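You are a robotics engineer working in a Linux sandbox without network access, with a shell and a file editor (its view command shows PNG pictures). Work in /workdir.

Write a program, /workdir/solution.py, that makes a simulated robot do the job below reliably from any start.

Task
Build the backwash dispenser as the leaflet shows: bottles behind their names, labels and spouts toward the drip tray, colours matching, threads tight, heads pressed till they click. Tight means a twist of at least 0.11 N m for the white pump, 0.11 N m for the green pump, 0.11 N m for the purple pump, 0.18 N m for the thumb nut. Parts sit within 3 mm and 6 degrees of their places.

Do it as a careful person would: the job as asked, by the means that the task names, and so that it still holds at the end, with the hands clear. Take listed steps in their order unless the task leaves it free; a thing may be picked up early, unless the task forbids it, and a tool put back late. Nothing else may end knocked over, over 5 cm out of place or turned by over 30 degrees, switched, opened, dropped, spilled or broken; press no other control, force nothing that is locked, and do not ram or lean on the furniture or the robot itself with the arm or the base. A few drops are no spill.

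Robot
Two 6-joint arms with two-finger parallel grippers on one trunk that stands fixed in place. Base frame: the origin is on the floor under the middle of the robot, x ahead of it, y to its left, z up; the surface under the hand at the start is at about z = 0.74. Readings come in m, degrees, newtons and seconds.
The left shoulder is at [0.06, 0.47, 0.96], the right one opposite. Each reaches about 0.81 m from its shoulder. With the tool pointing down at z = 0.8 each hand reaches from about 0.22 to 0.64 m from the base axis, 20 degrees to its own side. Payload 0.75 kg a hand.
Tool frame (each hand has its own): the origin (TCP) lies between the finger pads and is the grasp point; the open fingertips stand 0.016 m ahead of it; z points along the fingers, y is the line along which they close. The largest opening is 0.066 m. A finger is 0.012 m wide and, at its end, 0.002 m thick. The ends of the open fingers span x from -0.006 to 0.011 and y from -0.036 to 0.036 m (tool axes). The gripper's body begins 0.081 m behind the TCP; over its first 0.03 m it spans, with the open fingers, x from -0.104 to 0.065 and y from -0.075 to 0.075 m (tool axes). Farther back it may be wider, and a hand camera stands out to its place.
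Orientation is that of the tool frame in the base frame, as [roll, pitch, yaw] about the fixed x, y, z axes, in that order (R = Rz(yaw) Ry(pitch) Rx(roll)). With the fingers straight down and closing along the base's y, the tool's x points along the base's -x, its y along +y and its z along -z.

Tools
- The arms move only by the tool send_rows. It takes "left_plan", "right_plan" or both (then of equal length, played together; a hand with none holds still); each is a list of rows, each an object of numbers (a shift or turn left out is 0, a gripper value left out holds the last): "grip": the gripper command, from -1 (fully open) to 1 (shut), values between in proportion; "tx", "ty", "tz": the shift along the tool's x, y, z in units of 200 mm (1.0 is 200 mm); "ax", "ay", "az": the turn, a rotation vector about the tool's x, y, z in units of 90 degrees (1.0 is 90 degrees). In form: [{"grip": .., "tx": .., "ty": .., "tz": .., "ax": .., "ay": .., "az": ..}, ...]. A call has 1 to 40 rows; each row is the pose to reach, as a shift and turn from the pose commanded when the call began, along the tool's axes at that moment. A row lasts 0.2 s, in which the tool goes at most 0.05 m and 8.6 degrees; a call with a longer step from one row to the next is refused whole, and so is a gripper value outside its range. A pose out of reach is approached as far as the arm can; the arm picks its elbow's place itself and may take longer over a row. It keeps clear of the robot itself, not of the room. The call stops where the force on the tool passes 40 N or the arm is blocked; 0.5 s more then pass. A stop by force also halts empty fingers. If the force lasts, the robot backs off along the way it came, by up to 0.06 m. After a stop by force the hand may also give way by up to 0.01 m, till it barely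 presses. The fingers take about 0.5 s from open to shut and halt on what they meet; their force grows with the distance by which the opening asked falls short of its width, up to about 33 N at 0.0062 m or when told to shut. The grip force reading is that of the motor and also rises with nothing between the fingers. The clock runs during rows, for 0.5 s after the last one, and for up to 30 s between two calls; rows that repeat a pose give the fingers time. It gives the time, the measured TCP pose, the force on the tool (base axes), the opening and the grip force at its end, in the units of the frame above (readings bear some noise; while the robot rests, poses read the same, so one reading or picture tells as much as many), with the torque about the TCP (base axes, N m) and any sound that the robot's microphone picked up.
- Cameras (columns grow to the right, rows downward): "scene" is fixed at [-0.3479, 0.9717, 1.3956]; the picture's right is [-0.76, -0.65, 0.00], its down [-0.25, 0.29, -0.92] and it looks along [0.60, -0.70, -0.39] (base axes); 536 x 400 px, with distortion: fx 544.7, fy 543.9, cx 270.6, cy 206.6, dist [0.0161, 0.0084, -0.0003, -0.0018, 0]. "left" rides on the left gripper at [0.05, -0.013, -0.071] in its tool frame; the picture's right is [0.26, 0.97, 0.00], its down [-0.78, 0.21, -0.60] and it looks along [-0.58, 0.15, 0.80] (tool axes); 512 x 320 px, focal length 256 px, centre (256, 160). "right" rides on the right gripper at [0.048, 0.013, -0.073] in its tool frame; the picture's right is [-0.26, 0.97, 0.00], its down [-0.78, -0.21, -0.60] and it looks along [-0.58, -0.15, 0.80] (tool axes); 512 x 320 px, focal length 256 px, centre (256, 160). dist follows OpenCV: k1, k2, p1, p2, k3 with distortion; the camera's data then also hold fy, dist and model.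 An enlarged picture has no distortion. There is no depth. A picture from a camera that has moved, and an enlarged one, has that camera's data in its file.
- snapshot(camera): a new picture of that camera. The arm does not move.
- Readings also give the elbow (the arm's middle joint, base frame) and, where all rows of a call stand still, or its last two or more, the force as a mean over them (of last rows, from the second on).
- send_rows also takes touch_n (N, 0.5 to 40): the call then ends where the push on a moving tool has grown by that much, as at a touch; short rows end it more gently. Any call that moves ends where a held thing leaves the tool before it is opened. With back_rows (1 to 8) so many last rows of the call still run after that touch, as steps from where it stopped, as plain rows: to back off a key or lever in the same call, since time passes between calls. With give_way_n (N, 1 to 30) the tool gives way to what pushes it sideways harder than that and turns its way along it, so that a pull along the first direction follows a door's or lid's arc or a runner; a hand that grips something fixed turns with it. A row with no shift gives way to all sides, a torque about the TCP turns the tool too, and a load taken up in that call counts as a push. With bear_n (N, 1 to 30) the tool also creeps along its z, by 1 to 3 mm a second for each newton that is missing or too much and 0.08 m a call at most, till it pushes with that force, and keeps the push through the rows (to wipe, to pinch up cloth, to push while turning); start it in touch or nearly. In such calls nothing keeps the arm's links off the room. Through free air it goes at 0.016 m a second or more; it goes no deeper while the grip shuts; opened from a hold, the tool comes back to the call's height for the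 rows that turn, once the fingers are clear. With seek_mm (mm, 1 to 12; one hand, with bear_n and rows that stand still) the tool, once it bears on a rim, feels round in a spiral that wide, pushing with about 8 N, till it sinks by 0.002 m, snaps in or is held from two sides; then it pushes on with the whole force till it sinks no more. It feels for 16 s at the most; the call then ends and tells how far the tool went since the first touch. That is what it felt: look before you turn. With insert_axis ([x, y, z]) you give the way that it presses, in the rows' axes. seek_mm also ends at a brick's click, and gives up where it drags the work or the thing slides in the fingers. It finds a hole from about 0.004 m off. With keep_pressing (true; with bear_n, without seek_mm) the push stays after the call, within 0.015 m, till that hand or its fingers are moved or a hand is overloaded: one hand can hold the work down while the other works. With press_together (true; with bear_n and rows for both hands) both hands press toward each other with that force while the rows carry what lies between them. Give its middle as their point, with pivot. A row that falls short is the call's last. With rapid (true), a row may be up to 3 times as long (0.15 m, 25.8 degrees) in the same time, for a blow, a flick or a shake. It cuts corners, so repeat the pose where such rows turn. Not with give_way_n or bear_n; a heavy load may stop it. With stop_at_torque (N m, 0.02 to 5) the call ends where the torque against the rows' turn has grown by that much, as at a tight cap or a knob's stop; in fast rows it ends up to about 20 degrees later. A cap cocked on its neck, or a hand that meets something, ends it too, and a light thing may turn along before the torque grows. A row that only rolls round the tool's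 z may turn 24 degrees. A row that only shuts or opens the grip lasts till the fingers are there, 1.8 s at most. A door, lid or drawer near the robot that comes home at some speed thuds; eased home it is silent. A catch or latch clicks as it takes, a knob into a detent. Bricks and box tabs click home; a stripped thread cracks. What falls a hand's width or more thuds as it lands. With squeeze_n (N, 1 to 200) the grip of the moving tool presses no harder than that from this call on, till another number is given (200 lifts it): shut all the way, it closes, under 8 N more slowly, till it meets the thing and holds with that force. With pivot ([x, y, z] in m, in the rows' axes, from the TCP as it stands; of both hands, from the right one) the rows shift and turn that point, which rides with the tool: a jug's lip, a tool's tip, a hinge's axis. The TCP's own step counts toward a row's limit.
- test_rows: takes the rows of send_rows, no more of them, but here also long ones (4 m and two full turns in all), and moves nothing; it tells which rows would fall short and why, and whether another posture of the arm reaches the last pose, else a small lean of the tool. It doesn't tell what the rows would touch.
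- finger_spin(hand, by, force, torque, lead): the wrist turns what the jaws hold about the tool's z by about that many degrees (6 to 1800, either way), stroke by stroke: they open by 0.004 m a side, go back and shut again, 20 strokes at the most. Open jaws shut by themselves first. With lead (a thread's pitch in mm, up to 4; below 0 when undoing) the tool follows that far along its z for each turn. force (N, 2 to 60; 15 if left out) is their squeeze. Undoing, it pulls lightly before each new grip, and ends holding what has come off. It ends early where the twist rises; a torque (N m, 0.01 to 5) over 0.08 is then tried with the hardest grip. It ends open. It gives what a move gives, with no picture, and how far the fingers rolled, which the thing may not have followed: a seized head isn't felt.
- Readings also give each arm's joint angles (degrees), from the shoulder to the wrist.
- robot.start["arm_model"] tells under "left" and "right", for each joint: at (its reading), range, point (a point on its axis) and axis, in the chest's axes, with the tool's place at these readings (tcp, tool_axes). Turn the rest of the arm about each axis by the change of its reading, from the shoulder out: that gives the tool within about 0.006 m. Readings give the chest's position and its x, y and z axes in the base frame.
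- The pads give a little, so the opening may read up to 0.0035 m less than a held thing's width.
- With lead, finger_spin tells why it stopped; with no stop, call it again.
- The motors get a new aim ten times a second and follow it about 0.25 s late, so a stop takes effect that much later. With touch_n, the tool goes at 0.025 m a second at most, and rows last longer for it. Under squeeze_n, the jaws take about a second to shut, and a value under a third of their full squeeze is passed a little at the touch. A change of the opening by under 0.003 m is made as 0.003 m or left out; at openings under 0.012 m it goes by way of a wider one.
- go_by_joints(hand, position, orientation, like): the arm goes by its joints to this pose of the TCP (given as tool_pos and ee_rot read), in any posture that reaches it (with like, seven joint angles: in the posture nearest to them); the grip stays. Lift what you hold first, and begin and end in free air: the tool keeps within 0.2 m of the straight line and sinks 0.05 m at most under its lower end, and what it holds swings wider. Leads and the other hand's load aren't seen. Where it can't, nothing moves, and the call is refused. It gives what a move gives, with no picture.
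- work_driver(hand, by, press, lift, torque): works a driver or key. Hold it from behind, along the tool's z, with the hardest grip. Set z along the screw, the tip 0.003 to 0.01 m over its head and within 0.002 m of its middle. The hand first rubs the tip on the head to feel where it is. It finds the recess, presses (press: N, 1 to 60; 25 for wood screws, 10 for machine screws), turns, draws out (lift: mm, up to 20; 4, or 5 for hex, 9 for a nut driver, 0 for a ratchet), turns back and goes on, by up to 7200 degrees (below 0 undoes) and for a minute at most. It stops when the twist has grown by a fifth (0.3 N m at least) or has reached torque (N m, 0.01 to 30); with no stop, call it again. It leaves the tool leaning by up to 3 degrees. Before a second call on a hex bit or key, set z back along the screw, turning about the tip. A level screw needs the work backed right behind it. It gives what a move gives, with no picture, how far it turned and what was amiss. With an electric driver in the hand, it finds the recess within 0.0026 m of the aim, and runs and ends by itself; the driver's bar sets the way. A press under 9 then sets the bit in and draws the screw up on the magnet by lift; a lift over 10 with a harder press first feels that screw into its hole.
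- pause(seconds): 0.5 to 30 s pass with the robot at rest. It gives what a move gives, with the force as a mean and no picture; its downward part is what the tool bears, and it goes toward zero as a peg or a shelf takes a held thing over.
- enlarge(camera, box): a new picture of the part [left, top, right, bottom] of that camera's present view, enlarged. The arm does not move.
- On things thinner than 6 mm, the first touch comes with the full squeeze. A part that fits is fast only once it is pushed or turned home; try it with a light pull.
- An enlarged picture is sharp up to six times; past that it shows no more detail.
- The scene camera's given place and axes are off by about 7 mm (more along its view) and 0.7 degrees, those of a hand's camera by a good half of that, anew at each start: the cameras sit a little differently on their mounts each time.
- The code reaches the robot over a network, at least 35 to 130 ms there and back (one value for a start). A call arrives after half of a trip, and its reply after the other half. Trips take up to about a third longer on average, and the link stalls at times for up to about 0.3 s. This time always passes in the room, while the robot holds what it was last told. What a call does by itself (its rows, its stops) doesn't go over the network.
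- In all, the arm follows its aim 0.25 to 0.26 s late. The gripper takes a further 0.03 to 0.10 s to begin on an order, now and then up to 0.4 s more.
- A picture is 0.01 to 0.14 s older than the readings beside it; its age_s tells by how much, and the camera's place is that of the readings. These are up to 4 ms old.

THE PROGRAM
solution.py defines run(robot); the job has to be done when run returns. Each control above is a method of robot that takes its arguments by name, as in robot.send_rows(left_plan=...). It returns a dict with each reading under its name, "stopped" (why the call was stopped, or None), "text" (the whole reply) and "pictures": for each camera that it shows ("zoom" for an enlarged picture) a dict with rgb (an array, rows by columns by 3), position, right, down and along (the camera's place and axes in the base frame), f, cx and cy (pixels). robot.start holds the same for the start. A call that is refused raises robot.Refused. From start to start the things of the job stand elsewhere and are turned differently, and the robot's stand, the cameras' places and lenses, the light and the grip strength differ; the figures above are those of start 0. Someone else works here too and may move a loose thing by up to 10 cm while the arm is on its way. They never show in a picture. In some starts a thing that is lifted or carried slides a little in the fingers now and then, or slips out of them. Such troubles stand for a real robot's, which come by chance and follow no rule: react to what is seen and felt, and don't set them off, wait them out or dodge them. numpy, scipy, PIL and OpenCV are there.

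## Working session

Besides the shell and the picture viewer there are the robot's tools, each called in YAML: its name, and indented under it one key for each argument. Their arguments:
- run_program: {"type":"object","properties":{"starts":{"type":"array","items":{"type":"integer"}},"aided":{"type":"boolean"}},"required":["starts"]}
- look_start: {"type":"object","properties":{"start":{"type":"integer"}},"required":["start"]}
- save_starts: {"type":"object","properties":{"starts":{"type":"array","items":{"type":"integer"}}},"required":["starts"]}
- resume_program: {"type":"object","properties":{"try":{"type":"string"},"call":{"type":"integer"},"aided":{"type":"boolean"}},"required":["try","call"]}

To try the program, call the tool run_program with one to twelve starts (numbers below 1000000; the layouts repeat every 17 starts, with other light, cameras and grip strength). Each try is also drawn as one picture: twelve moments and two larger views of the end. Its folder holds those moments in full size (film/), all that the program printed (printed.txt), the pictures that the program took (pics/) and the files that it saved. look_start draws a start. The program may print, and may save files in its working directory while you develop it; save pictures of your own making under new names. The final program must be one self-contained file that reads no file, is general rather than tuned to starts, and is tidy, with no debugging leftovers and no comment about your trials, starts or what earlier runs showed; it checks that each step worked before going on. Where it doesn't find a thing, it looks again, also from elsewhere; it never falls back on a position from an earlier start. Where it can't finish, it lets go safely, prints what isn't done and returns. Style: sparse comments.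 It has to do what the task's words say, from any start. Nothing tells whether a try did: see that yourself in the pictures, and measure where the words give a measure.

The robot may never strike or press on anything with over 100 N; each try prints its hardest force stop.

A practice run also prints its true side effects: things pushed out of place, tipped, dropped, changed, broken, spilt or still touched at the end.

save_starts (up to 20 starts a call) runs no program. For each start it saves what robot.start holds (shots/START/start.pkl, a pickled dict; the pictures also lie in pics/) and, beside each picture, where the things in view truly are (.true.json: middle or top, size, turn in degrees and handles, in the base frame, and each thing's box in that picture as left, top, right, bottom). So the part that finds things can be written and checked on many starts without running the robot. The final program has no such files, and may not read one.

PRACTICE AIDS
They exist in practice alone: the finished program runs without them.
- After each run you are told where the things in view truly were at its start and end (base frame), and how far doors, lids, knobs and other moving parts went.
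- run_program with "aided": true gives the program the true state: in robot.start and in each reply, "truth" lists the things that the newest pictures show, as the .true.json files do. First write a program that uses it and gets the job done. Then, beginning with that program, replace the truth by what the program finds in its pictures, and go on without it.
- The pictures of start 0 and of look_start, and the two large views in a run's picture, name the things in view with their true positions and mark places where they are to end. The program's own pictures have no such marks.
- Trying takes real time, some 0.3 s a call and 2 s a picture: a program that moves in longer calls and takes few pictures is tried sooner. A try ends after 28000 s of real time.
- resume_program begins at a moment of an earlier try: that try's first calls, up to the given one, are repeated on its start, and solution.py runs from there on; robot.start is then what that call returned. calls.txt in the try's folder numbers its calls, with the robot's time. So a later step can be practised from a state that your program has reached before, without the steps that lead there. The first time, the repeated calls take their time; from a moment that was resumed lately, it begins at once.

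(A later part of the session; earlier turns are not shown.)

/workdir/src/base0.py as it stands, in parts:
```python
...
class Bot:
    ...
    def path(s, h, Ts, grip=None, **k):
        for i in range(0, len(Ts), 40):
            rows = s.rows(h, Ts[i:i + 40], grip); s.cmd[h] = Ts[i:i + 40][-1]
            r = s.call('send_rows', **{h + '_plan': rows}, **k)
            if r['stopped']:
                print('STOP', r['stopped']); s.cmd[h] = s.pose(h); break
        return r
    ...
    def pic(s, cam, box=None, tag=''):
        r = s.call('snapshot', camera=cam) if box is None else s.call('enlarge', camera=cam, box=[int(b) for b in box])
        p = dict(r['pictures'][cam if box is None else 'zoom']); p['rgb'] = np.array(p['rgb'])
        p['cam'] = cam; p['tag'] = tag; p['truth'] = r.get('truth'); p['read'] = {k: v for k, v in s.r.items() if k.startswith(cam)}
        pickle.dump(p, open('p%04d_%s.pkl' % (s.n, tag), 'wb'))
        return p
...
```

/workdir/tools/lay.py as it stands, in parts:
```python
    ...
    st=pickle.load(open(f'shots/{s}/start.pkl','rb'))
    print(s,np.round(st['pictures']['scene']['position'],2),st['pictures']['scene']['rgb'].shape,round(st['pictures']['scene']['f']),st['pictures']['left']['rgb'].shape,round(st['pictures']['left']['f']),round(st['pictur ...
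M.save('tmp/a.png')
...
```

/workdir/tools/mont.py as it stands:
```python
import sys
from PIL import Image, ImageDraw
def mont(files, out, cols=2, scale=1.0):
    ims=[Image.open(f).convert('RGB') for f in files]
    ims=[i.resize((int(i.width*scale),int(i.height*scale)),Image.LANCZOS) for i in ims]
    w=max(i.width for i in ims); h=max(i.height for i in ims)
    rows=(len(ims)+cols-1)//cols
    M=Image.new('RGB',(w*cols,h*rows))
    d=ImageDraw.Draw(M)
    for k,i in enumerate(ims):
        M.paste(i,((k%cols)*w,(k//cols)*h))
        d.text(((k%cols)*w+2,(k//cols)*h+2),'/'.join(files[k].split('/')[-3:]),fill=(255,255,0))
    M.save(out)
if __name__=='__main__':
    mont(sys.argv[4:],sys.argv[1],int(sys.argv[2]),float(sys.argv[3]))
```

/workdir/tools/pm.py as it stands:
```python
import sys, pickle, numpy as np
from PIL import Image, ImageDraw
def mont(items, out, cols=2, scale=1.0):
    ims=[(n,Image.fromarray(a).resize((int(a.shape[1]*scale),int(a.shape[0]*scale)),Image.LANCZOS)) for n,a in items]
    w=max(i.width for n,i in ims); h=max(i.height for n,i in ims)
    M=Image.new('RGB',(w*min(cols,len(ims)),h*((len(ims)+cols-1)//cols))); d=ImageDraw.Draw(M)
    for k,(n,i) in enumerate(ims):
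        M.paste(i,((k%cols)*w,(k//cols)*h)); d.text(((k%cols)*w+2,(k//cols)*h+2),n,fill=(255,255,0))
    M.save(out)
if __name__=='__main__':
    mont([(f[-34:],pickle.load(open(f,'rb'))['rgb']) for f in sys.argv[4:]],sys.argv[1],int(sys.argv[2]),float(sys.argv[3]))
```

View /workdir/tmp/a.png

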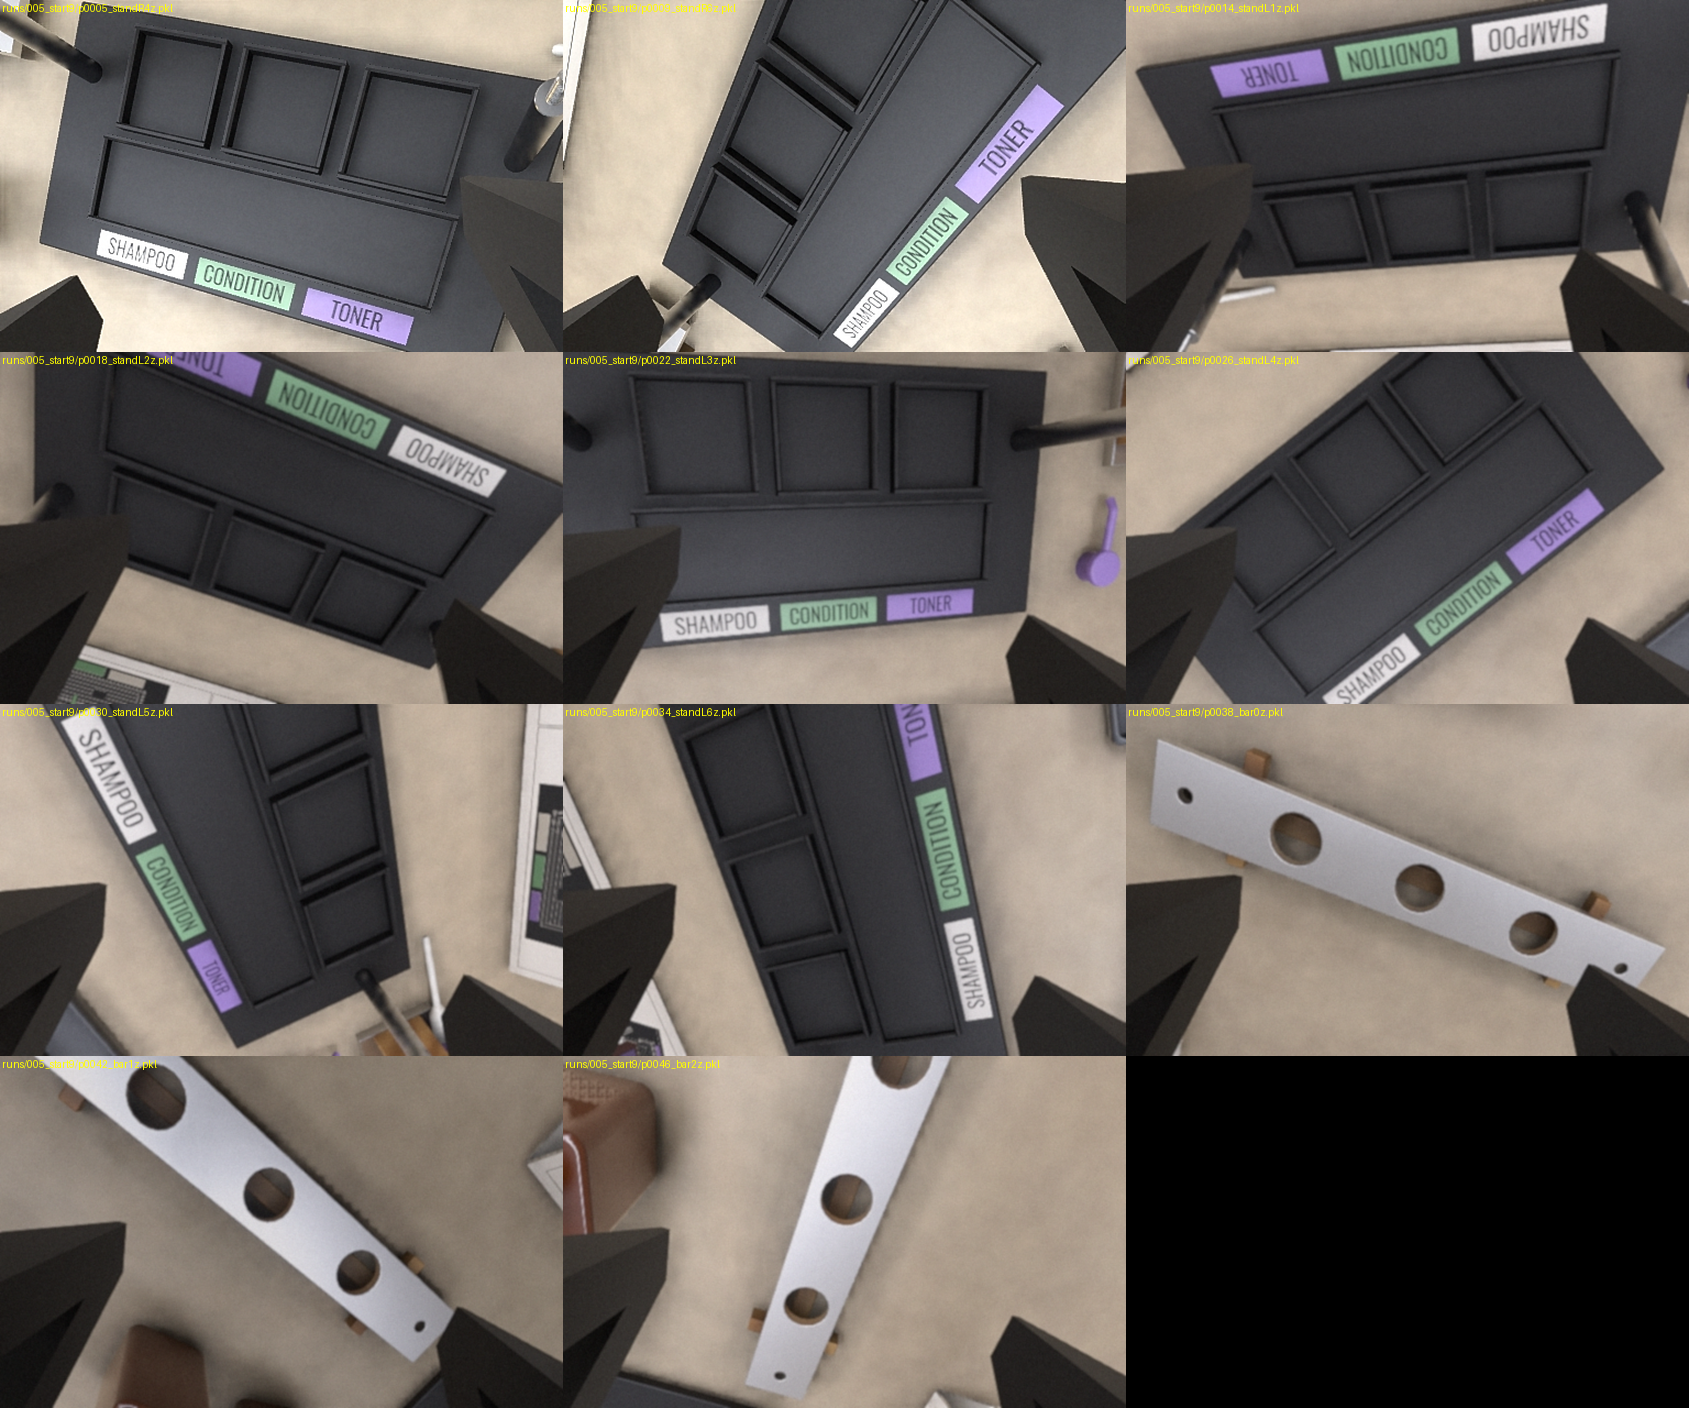

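View /workdir/tmp/b.png

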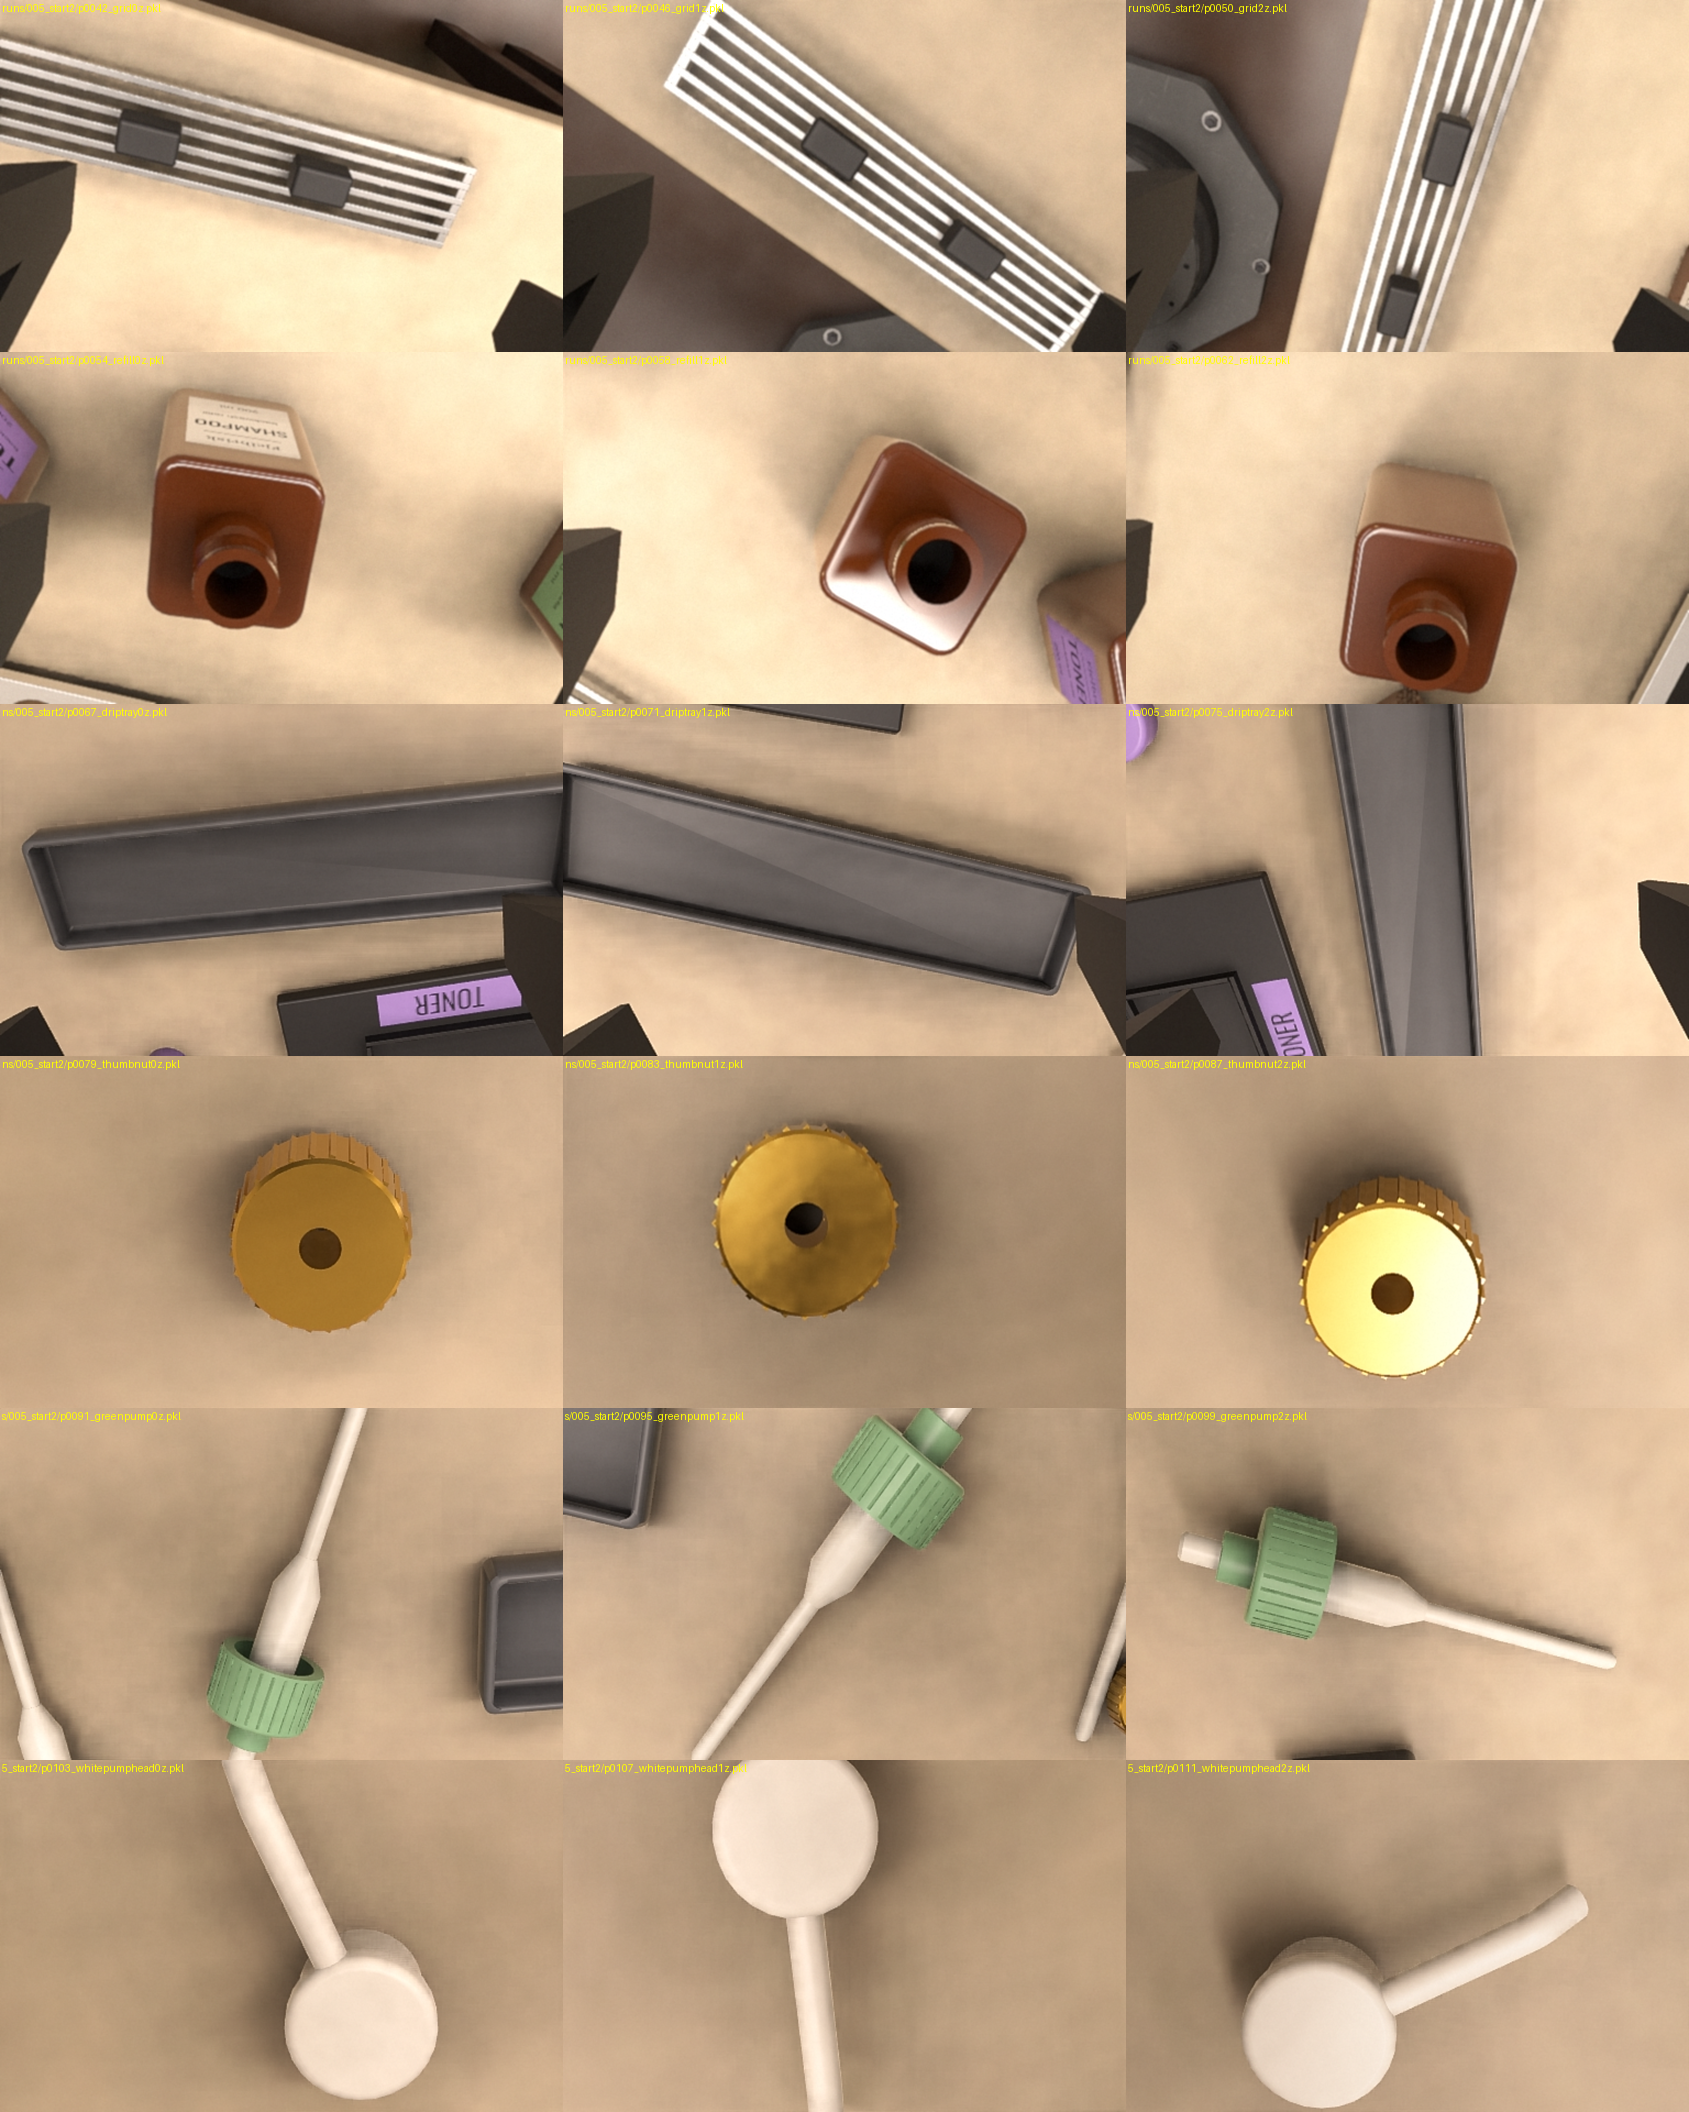

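View /workdir/tmp/c.png

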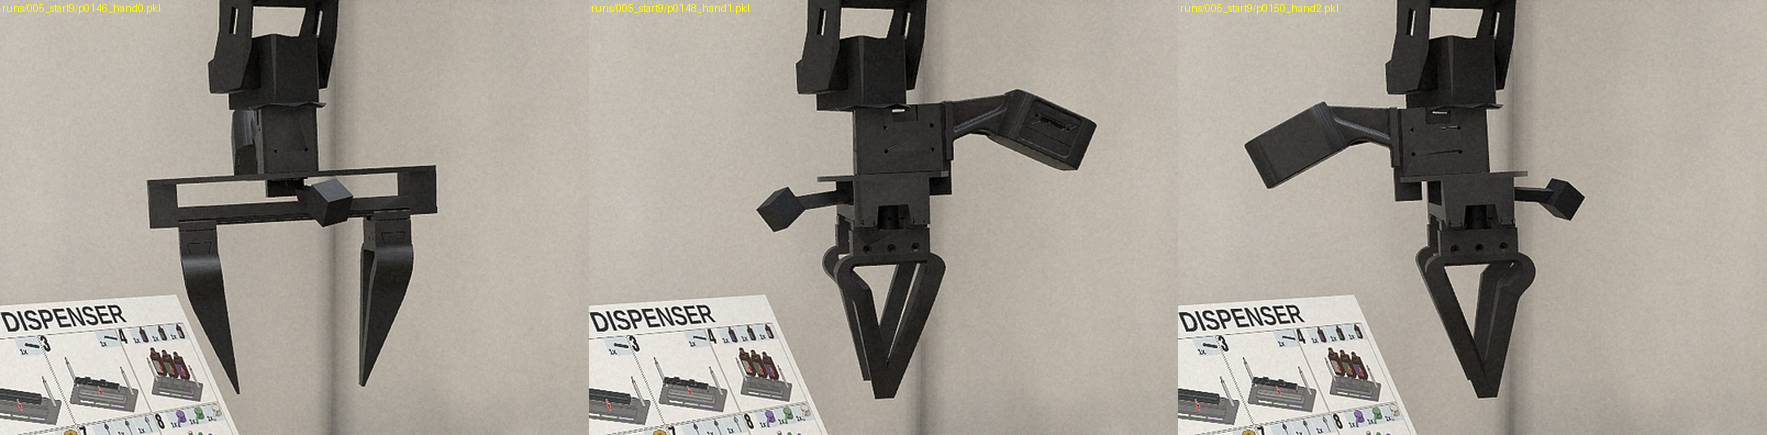

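```bash
cd /workdir; cat > src/a_math.py <<'EOF'
"""Builds the backwash dispenser with two arms, guided by the hand cameras."""
import itertools

import cv2
import numpy as np
from scipy import ndimage
from scipy.spatial import ConvexHull
from scipy.spatial.transform import Rotation

MM = 0.001
DEG = np.pi / 180
TABLE = 0.74
EX, EY, EZ = np.eye(3)


# ---------------------------------------------------------------- poses

def rot(v):
    return cv2.Rodrigues(np.asarray(v, float))[0]


def rvec(R):
    v = np.array([R[2, 1] - R[1, 2], R[0, 2] - R[2, 0], R[1, 0] - R[0, 1]]) / 2
    s, c = np.sqrt(v @ v), (R[0, 0] + R[1, 1] + R[2, 2] - 1) / 2
    if s < 1e-6:
        return v if c > 0 else Rotation.from_matrix(R[:3, :3]).as_rotvec()
    return v * np.arctan2(s, c) / s


def norm(v):
    return np.linalg.norm(v, axis=-1)


def unit(v):
    v = np.asarray(v, float)
    return v / (norm(v)[..., None] + 1e-12)


def frame(R=None, p=(0, 0, 0)):
    T = np.eye(4)
    if R is not None:
        T[:3, :3] = R[:3, :3]
    T[:3, 3] = p
    return T


def shift(x=0.0, y=0.0, z=0.0):
    return frame(None, (x, y, z))


def turn(axis, degrees):
    return frame(rot(np.asarray(axis, float) * degrees * DEG))


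def flat(x, y, z, yaw):
    return frame(turn(EZ, yaw), (x, y, z))


def inv(T):
    return frame(T[:3, :3].T, -T[:3, :3].T @ T[:3, 3])


def apply(T, X):
    return np.asarray(X, float) @ T[:3, :3].T + T[:3, 3]


def twist(T):
    return np.r_[T[:3, 3], rvec(T)]


def untwist(d):
    return frame(rot(d[3:]), d[:3])


def wrap(a, period=360):
    return (a + period / 2) % period - period / 2


def heading(v):
    return np.arctan2(v[1], v[0]) / DEG


def yaw_of(T):
    return heading(T[:2, 0])


def angle(a, b):
    return np.arccos(np.clip(unit(a) @ unit(b), -1, 1)) / DEG


def align(a, b):
    """The smallest rotation that takes direction a to b."""
    axis = np.cross(a, b)
    if norm(axis) < 1e-9:
        axis = np.cross(a, EX if abs(unit(a)[0]) < 0.9 else EY)
    return turn(unit(axis), angle(a, b))


def about(point, T):
    return shift(*point) @ T @ shift(*-np.asarray(point))


def between(A, B, s):
    R = A[:3, :3] @ rot(s * rvec(A[:3, :3].T @ B[:3, :3]))
    return frame(R, A[:3, 3] + s * (B[:3, 3] - A[:3, 3]))


def spread(mm, degrees):
    """A pose covariance from standard deviations."""
    return np.diag(np.r_[np.ones(3) * mm * MM, np.ones(3) * degrees * DEG] ** 2)


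def reframe(T):
    """Maps a small motion given in the axes of T to the axes that T is given in."""
    return np.kron(np.eye(2), T[:3, :3])

EOF
cat > src/b_shape.py <<'EOF'

# ---------------------------------------------------------------- shapes

class Shape:
    """Convex solids (to hide and to hit) and edges (to fit), given in mm.

    An edge has an outer side, a rounding radius and a polarity (1: brighter outside).
    """

    def __init__(self):
        self.hulls, self.rows = [], []

    def hull(self, points):
        self.hulls.append(np.array(points, float) * MM)

    def box(self, x, y, z):
        self.hull(list(itertools.product(x, y, z)))

    def rod(self, a, b, ra, rb=None, outline=1.0, pol=0):
        rb = ra if rb is None else rb
        a, b = np.array(a, float), np.array(b, float)
        t = np.arange(12) * np.pi / 6
        rim = apply(align(EZ, b - a), np.c_[np.cos(t), np.sin(t), 0 * t])
        self.hull(np.r_[a + ra * rim, b + rb * rim])
        for side in (1, -1) if outline else ():
            self.edge(a, b, (0, 0, 0), (side * ra, side * rb), pol, outline)

    def drum(self, z0, z1, r0, r1=None, at=(0, 0), **kw):
        self.rod((*at, z0), (*at, z1), r0, r1, **kw)

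    def curve(self, points, tangents, out, radius, pol, weight):
        n = len(points)
        one = np.ones((n, 1))
        self.rows.append(np.c_[points * MM, unit(tangents) * one, out * one, radius * MM * np.ones(n),
                               pol * one, weight * one, np.arange(n) - n // 2, len(self.rows) * one])

    def count(self, length):
        return max(2, int(length + 0.5))

    def edge(self, a, b, out, radius=0.0, pol=0, weight=1.0):
        a, b = np.array(a, float), np.array(b, float)
        n = self.count(norm(b - a))
        s = (np.arange(n) + 0.5) / n
        self.curve(a + s[:, None] * (b - a), b - a, np.array(out), np.interp(s, (0, 1), np.ones(2) * radius),
                   pol, weight)

    def ring(self, z, r, at=(0, 0), up=0.0, radius=0.0, pol=0, weight=1.0):
        n = self.count(2 * np.pi * r)
        t = np.arange(n) * 2 * np.pi / n
        out = np.c_[np.cos(t), np.sin(t), 0 * t]
        self.curve((r - radius) * out + (*at, z - radius * np.sign(up)), np.cross(EZ, out), out + up * EZ,
                   radius, pol, weight)

    def rect(self, x, y, z, up=0.0, radius=0.0, pol=0, weight=1.0, trim=0.5):
        z = z - radius * np.sign(up)
        for i, s in enumerate((-1, 1)):
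            u, v = x[i] - s * radius, y[i] - s * radius
            self.edge((u, y[0] + trim, z), (u, y[1] - trim, z), (s, 0, up), radius, pol, weight)
            self.edge((x[0] + trim, v, z), (x[1] - trim, v, z), (0, s, up), radius, pol, weight)

    def uprights(self, x, y, z, radius=0.0, pol=0, weight=1.0):
        for (u, a), (v, b) in itertools.product(zip(x, (-1, 1)), zip(y, (-1, 1))):
            u, v = u - a * radius, v - b * radius
            self.edge((u, v, z[0]), (u, v, z[1]), (a, b, 0), radius, pol, weight)

    def block(self, x, y, z, radius=0.0, pol=0, weight=1.0, foot=0.5):
        self.box(x, y, z)
        self.rect(x, y, z[1], 1, radius, pol, weight, radius + 0.5)
        self.uprights(x, y, (z[0] + radius, z[1] - radius), radius, pol, weight)
        if foot:
            self.rect(x, y, z[0], -1, radius, pol, weight * foot, radius + 0.5)

    def done(self):
        planes = [np.unique(ConvexHull(h).equations.round(6), axis=0) for h in self.hulls]
        self.planes = np.vstack(planes).astype(np.float32)
        self.starts = np.cumsum([0] + [len(p) for p in planes[:-1]])
        self.corners = np.vstack(self.hulls)
        self.lo, self.hi = self.corners.min(0), self.corners.max(0)
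        self.middle = (self.lo + self.hi) / 2
        self.radius = norm(self.corners - self.middle).max()
        self.edges = np.vstack(self.rows) if self.rows else np.zeros((0, 14))
        return self

    def distance(self, X):
        """A lower bound on each point's distance to the shape; negative inside."""
        d = X.astype(np.float32) @ self.planes[:, :3].T + self.planes[:, 3]
        return np.maximum.reduceat(d, self.starts, axis=1).min(1)

    def hides(self, eye, X, grow):
        """Whether the shape, grown by some length, lies between the eye and each point."""
        a = self.planes[:, :3] @ eye.astype(np.float32) + self.planes[:, 3] - np.float32(grow)
        b = (X - eye).astype(np.float32) @ self.planes[:, :3].T + np.float32(1e-12)
        t = -a / b
        enter = np.maximum.reduceat(np.where(b < 0, t, 0), self.starts, axis=1)
        leave = np.minimum.reduceat(np.where(b > 0, t, 1), self.starts, axis=1)
        return (np.maximum(enter, 0) < np.minimum(leave, 1)).any(1)


def pm(half, middle=0.0):
    return middle - half, middle + half


class Node:
    """A pose relative to a parent, with a shape if it is a body."""

    def __init__(self, rel, parent=None, shape=None):
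        self.rel, self.parent, self.shape = rel, parent, shape

    @property
    def T(self):
        return self.rel if self.parent is None else self.parent.T @ self.rel

    @T.setter
    def T(self, T):
        self.rel = T if self.parent is None else inv(self.parent.T) @ T

    @property
    def p(self):
        return self.T[:3, 3]

    @property
    def middle(self):
        return apply(self.T, self.shape.middle)

    def attach(self, parent):
        T = self.T
        self.parent = parent
        self.T = T

    def chain(self):
        return [self] + (self.parent.chain() if self.parent else [])

EOF
cat > src/d_fit.py <<'EOF'

# ---------------------------------------------------------------- fitting shapes to pictures

TONE = np.log(np.arange(256, dtype=np.float32) + 30)


class Picture:
    def __init__(self, data, camera):
        self.rgb = np.array(data['rgb'], np.uint8)
        self.f, self.centre = data['f'], np.array([data['cx'], data['cy']]) - 0.5
        self.size = np.array(self.rgb.shape[1::-1])
        self.camera = camera
        self.tone = cv2.GaussianBlur(TONE[self.rgb], (0, 0), 0.8)

    def local(self, X):
        return apply(inv(self.camera.T), X)

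    def project(self, X):
        c = self.local(X)
        return c[..., :2] / np.maximum(c[..., 2:], 1e-3) * self.f + self.centre

    def inside(self, u, margin=2):
        return ((u >= margin) & (u <= self.size - 1 - margin)).all(-1)

    def rays(self, u):
        d = (np.asarray(u, float) - self.centre) / self.f
        return np.concatenate([d, np.ones_like(d[..., :1])], -1) @ self.camera.T[:3, :3].T

    def lift(self, u, z):
        """The points at height z that are seen at the pixels u."""
        d, eye = self.rays(u), self.camera.p
        return eye + d * (z - eye[2]) / np.minimum(d[..., 2:], -1e-3)


def sample(image, u):
    u = u.astype(np.float32)
    return cv2.remap(image, u[..., 0], u[..., 1], cv2.INTER_LINEAR, borderMode=cv2.BORDER_REPLICATE)


def hidden(eye, X, bodies, own=None, grow=0.7 * MM):
    out = np.zeros(len(X), bool)
    length = norm(X - eye)
    d = (X - eye) / length[:, None]
    for body in bodies:
        c = body.middle - eye
        near = ~out & (norm(d * np.clip(d @ c, 0, length)[:, None] - c) < body.shape.radius + grow)
        if near.any():
            W = inv(body.T)
            joined = own is not None and (body is own or body is own.parent)
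            out[near] = body.shape.hides(apply(W, eye), apply(W, X[near]), -0.35 * MM if joined else grow)
    return out


def outline(pic, body, others=(), spacing=5.0, margin=3):
    """The visible edge samples of a body: points, picture normals, polarity, weight, curve."""
    E, T = body.shape.edges, body.T
    K = inv(pic.camera.T) @ T
    c = apply(K, E[:, :3])
    z = np.maximum(c[:, 2:], 1e-3)
    t = E[:, 3:6] @ K[:3, :3].T
    step = (t[:, :2] - c[:, :2] / z * t[:, 2:]) / z * pic.f * MM
    stride = 2 ** np.clip(np.round(np.log2(spacing / (norm(step) + 1e-6))), 0, 5)
    keep = (c[:, 2] > 0.02) & (E[:, 12] % stride == 0)
    E, stride, step = E[keep], stride[keep], step[keep]
    view = unit(inv(K)[:3, 3] - E[:, :3])
    side = unit(np.cross(E[:, 3:6], view))
    facing = (side * unit(E[:, 6:9])).sum(1)
    loose = norm(E[:, 6:9]) == 0
    side *= np.where(loose, np.sign(E[:, 9]), np.sign(facing))[:, None]
    local = E[:, :3] + side * np.abs(E[:, 9:10])
    X = apply(T, local)
    u = pic.project(X)
    n = unit(step[:, ::-1] * (1, -1))
    n *= np.sign(((pic.project(apply(T, local + side * 1e-4)) - u) * n).sum(1))[:, None]
    corner = norm(E[:, 6:9]) > 1.2
    contour = ~corner | (np.abs(facing) > 0.7)
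    keep = pic.inside(u, margin) & (contour | (E[:, 9] == 0)) & (np.abs((view * E[:, 3:6]).sum(1)) < 0.96)
    probe = apply(T, local + unit(E[:, 6:9]) * 0.42 * np.abs(E[:, 9:10]))
    keep[keep] = ~hidden(pic.camera.p, probe[keep], [body], body)
    keep[keep] = ~hidden(pic.camera.p, X[keep], [b for b in others if b is not body], body)
    weight = E[:, 11] * np.where(contour, 1, 0.5) * np.minimum(stride, 8) / 8
    return local[keep], n[keep], (E[:, 10] * contour)[keep], weight[keep], E[keep, 13].astype(int)


def edge_peaks(pic, u, n, pol, reach):
    """Offsets and strengths of the picture's edges along each normal."""
    k = np.arange(-reach - 2, reach + 3)
    line = u[:, None] + n[:, None] * k[:, None]
    along = (n[:, ::-1] * (1.5, -1.5))[:, None]
    tone = sum(sample(pic.tone, line + s * along) for s in (-1, 0, 1)) / 3
    g = (tone[:, 2:] - tone[:, :-2]) / 2
    m = np.sqrt((g * g).mean(2))
    a, b, c = m[:, :-2], m[:, 1:-1], m[:, 2:]
    peak = (b > a) & (b >= c) & (g[:, 1:-1].sum(2) * pol[:, None] >= 0) & pic.inside(line[:, 2:-2], 1)
    offset = k[2:-2] + np.clip(0.5 * (a - c) / np.minimum(a - 2 * b + c, -1e-9), -0.5, 0.5)
    strength = peak * b * b / (b * b + 0.014 ** 2) * (0.6 + 0.4 * b / (b + 0.05))
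    best = np.argsort(-strength * np.exp(-0.5 * (offset / reach) ** 2), axis=1)[:, :6]
    return np.take_along_axis(offset, best, 1), np.take_along_axis(strength, best, 1)


class Track:
    """The edges of one body in one picture, with the picture's edges near them."""

    def __init__(self, pic, body, others, reach):
        self.pic, self.body = pic, body
        self.local, self.n, pol, self.weight, self.curve = outline(pic, body, others)
        if len(self.local):
            X = apply(body.T, self.local)
            self.u = pic.project(X)
            self.scale = pic.f * MM / pic.local(X)[:, 2]
            pixels = int(np.clip(reach * np.median(self.scale), 4, 70))
            self.offset, self.strength = edge_peaks(pic, self.u, self.n, pol, pixels)

    def match(self, blur):
        X = apply(self.body.T, self.local)
        miss = self.offset - ((self.pic.project(X) - self.u) * self.n).sum(1)[:, None]
        sigma = np.hypot(blur * self.scale, 0.6)
        w = self.strength * np.exp(-0.5 * (miss / sigma[:, None]) ** 2)
        total = w.sum(1) + 1e-9
        return X, (w * miss).sum(1) / total, total / (total + 0.15), sigma, w.max(1)

    def rows(self, nodes, blur):
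        X, miss, trust, sigma, _ = self.match(blur)
        c = self.pic.local(X)
        g = np.c_[self.n, -(self.n * c[:, :2]).sum(1) / c[:, 2]] * self.pic.f / c[:, 2:]
        g = g @ self.pic.camera.T[:3, :3].T
        J = np.zeros((len(X), 6 * len(nodes)))
        for i, node in enumerate(nodes):
            sign = (node in self.body.chain()) - (node in self.pic.camera.chain())
            if sign:
                J[:, 6 * i:6 * i + 6] = sign * np.c_[g, np.cross(X - node.p, g)] @ reframe(node.T)
        return J, miss, trust * self.weight / sigma ** 2


class Fit:
    """Moves the free nodes (node: prior covariance) till the bodies' edges meet those in the pictures."""

    def __init__(self, pics, bodies, free, others=(), reach=4.0, priors=None):
        self.nodes = list(free)
        priors = {**{node: node.rel for node in free}, **(priors or {})}
        others = list(dict.fromkeys([*bodies, *others]))
        P = np.zeros((6 * len(free),) * 2)
        for i, node in enumerate(free):
            P[6 * i:6 * i + 6, 6 * i:6 * i + 6] = np.linalg.inv(free[node])
        self.H = P
        for span, blurs in ((reach, np.geomspace(reach / 2, 0.4, 7)), (1.5, (0.4, 0.3, 0.2, 0.2, 0.2))):
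            tracks = [Track(pic, body, others, span) for pic in pics for body in bodies]
            self.tracks = [t for t in tracks if len(t.local)]
            for blur in blurs if free else ():
                H = P.copy()
                b = P @ np.concatenate([twist(inv(node.rel) @ priors[node]) for node in free])
                for track in self.tracks:
                    J, miss, w = track.rows(self.nodes, blur)
                    w = w * max(1, blur / 0.4) ** 2
                    H += J.T @ (J * w[:, None])
                    b += J.T @ (w * miss)
                for node, d in zip(free, np.linalg.solve(H, b).reshape(-1, 6)):
                    node.rel = node.rel @ untwist(d)
                self.H = H
        self.seen, self.found = {}, {}
        for track in self.tracks:
            hit = np.minimum(track.match(0.35)[4] / 0.4, 1)
            self.seen[track.body] = self.seen.get(track.body, 0) + track.weight.sum()
            self.found[track.body] = self.found.get(track.body, 0) + track.weight @ hit

    def score(self, body):
        """The share of the body's visible edges that the pictures bear out."""
        return self.found.get(body, 0) / (self.seen.get(body, 0) + 1.0)

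    def cov(self, node):
        i = 6 * self.nodes.index(node)
        return np.linalg.inv(self.H)[i:i + 6, i:i + 6]

EOF
cat > tools/common.py <<'EOF'
import pickle, glob, sys, os, time
sys.path.insert(0,'/workdir/tools')
from pm import mont
def load(*names):
    g = sys._getframe(1).f_globals
    for n in names:
        for f in sorted(glob.glob('/workdir/src/%s_*.py' % n)):
            exec(compile(open(f).read(), f, 'exec'), g)
    exec(compile(open('/workdir/tools/viz.py').read(), 'viz', 'exec'), g)
EOF
cat > tools/viz.py <<'EOF'
np.set_printoptions(precision=2, suppress=True, linewidth=170)
def cam_of(p): return frame(Rotation.from_matrix(np.c_[p['right'], p['down'], p['along']]).as_matrix(), p['position'])
def draw(pic, bodies, others=(), k=2, gain=1.0):
    im = cv2.resize((255*(pic.rgb/255.)**(1/gain)).astype(np.uint8), None, fx=k, fy=k, interpolation=cv2.INTER_CUBIC)
    for b in bodies:
        t = Track(pic, b, list(others) + list(bodies), 1.5)
        if not len(t.local): continue
        hit = t.match(0.35)[4] > 0.25
        for u, h in zip(t.u, hit):
            cv2.circle(im, tuple(int(round(v)) for v in ((u + .5) * k - .5) * 16), 14, (0, 255, 0) if h else (255, 0, 0), -1, cv2.LINE_AA, 4)
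    return im
def ortho(pic, T, xr, yr, res=0.2, grid=10, gain=1.0):
    xs = np.arange(xr[0], xr[1], res); ys = np.arange(yr[1], yr[0], -res)
    X = np.stack([*np.meshgrid(xs, ys), np.zeros((len(ys), len(xs)))], -1) * MM
    im = sample((255*(pic.rgb/255.)**(1/gain)).astype(np.uint8), pic.project(apply(T, X)))
    for x in range(int(np.ceil(xr[0] / grid)) * grid, int(xr[1]), grid):
        for y in range(int(np.ceil(yr[0] / grid)) * grid, int(yr[1]), grid):
            cv2.drawMarker(im, (round((x - xr[0]) / res), round((yr[1] - y) / res)), (255, 0, 0) if x and y else (0, 255, 255), cv2.MARKER_CROSS, 4)
        cv2.putText(im, str(x), (round((x - xr[0]) / res) - 8, im.shape[0] - 3), 0, 0.3, (0, 0, 255))
    for y in range(int(np.ceil(yr[0] / grid)) * grid, int(yr[1]), grid):
        cv2.putText(im, str(y), (0, round((yr[1] - y) / res) + 3), 0, 0.3, (0, 0, 255))
    return im
EOF
cat > tmp/m1.py <<'EOF'
import sys; sys.path.insert(0,'tools')
from common import *; load('a','b','d')
s=Shape(); s.block(pm(76),pm(146),(0,8),pol=1); s.done()
out=[]
for f in ['runs/005_start9/p0004_standR4.pkl','runs/005_start2/p0017_standL3.pkl']:
    d=pickle.load(open(f,'rb')); dz=pickle.load(open(glob.glob(f[:17]+'*'+f[21:-4]+'z.pkl')[0],'rb'))
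    t=[t for t in d['truth'] if 'stand' in t['name']][0]
    S=Node(flat(*t['centre'][:2],TABLE,t['yaw']+90),None,s); cam=Node(cam_of(d)); p=Picture(d,cam); pz=Picture(dz,cam)
    print(d['f'],d['cx'],d['cy'],dz['f'],dz['cx'],dz['cy'])
    out.append(('',draw(p,[S],k=1)))
    for r in (30,10,4):
        F=Fit([p,pz],[S],{S:spread(30,5)},reach=r); print(F.score(S))
    out.append(('',draw(p,[S],k=1)))
    mont([('',ortho(pz,S.T@shift(z=.008)@turn(EZ,-90),(-155,155),(-85,85),0.2,gain=1.6))],'tmp/o%d.png'%len(out))
mont(out,'tmp/a.png',4)
EOF
python3 tmp/m1.py; python3 tools/mont.py tmp/b.png 1 1 tmp/o2.png
```

```text
255.9 256.0 160.0 494.4 266.6 309.1
0.22738134385201358
0.273527080778455
0.29059008550614807
255.9 256.0 160.0 478.2 254.1 299.0
0.47777757000724835
0.47791914020252807
0.4771804472647173
```

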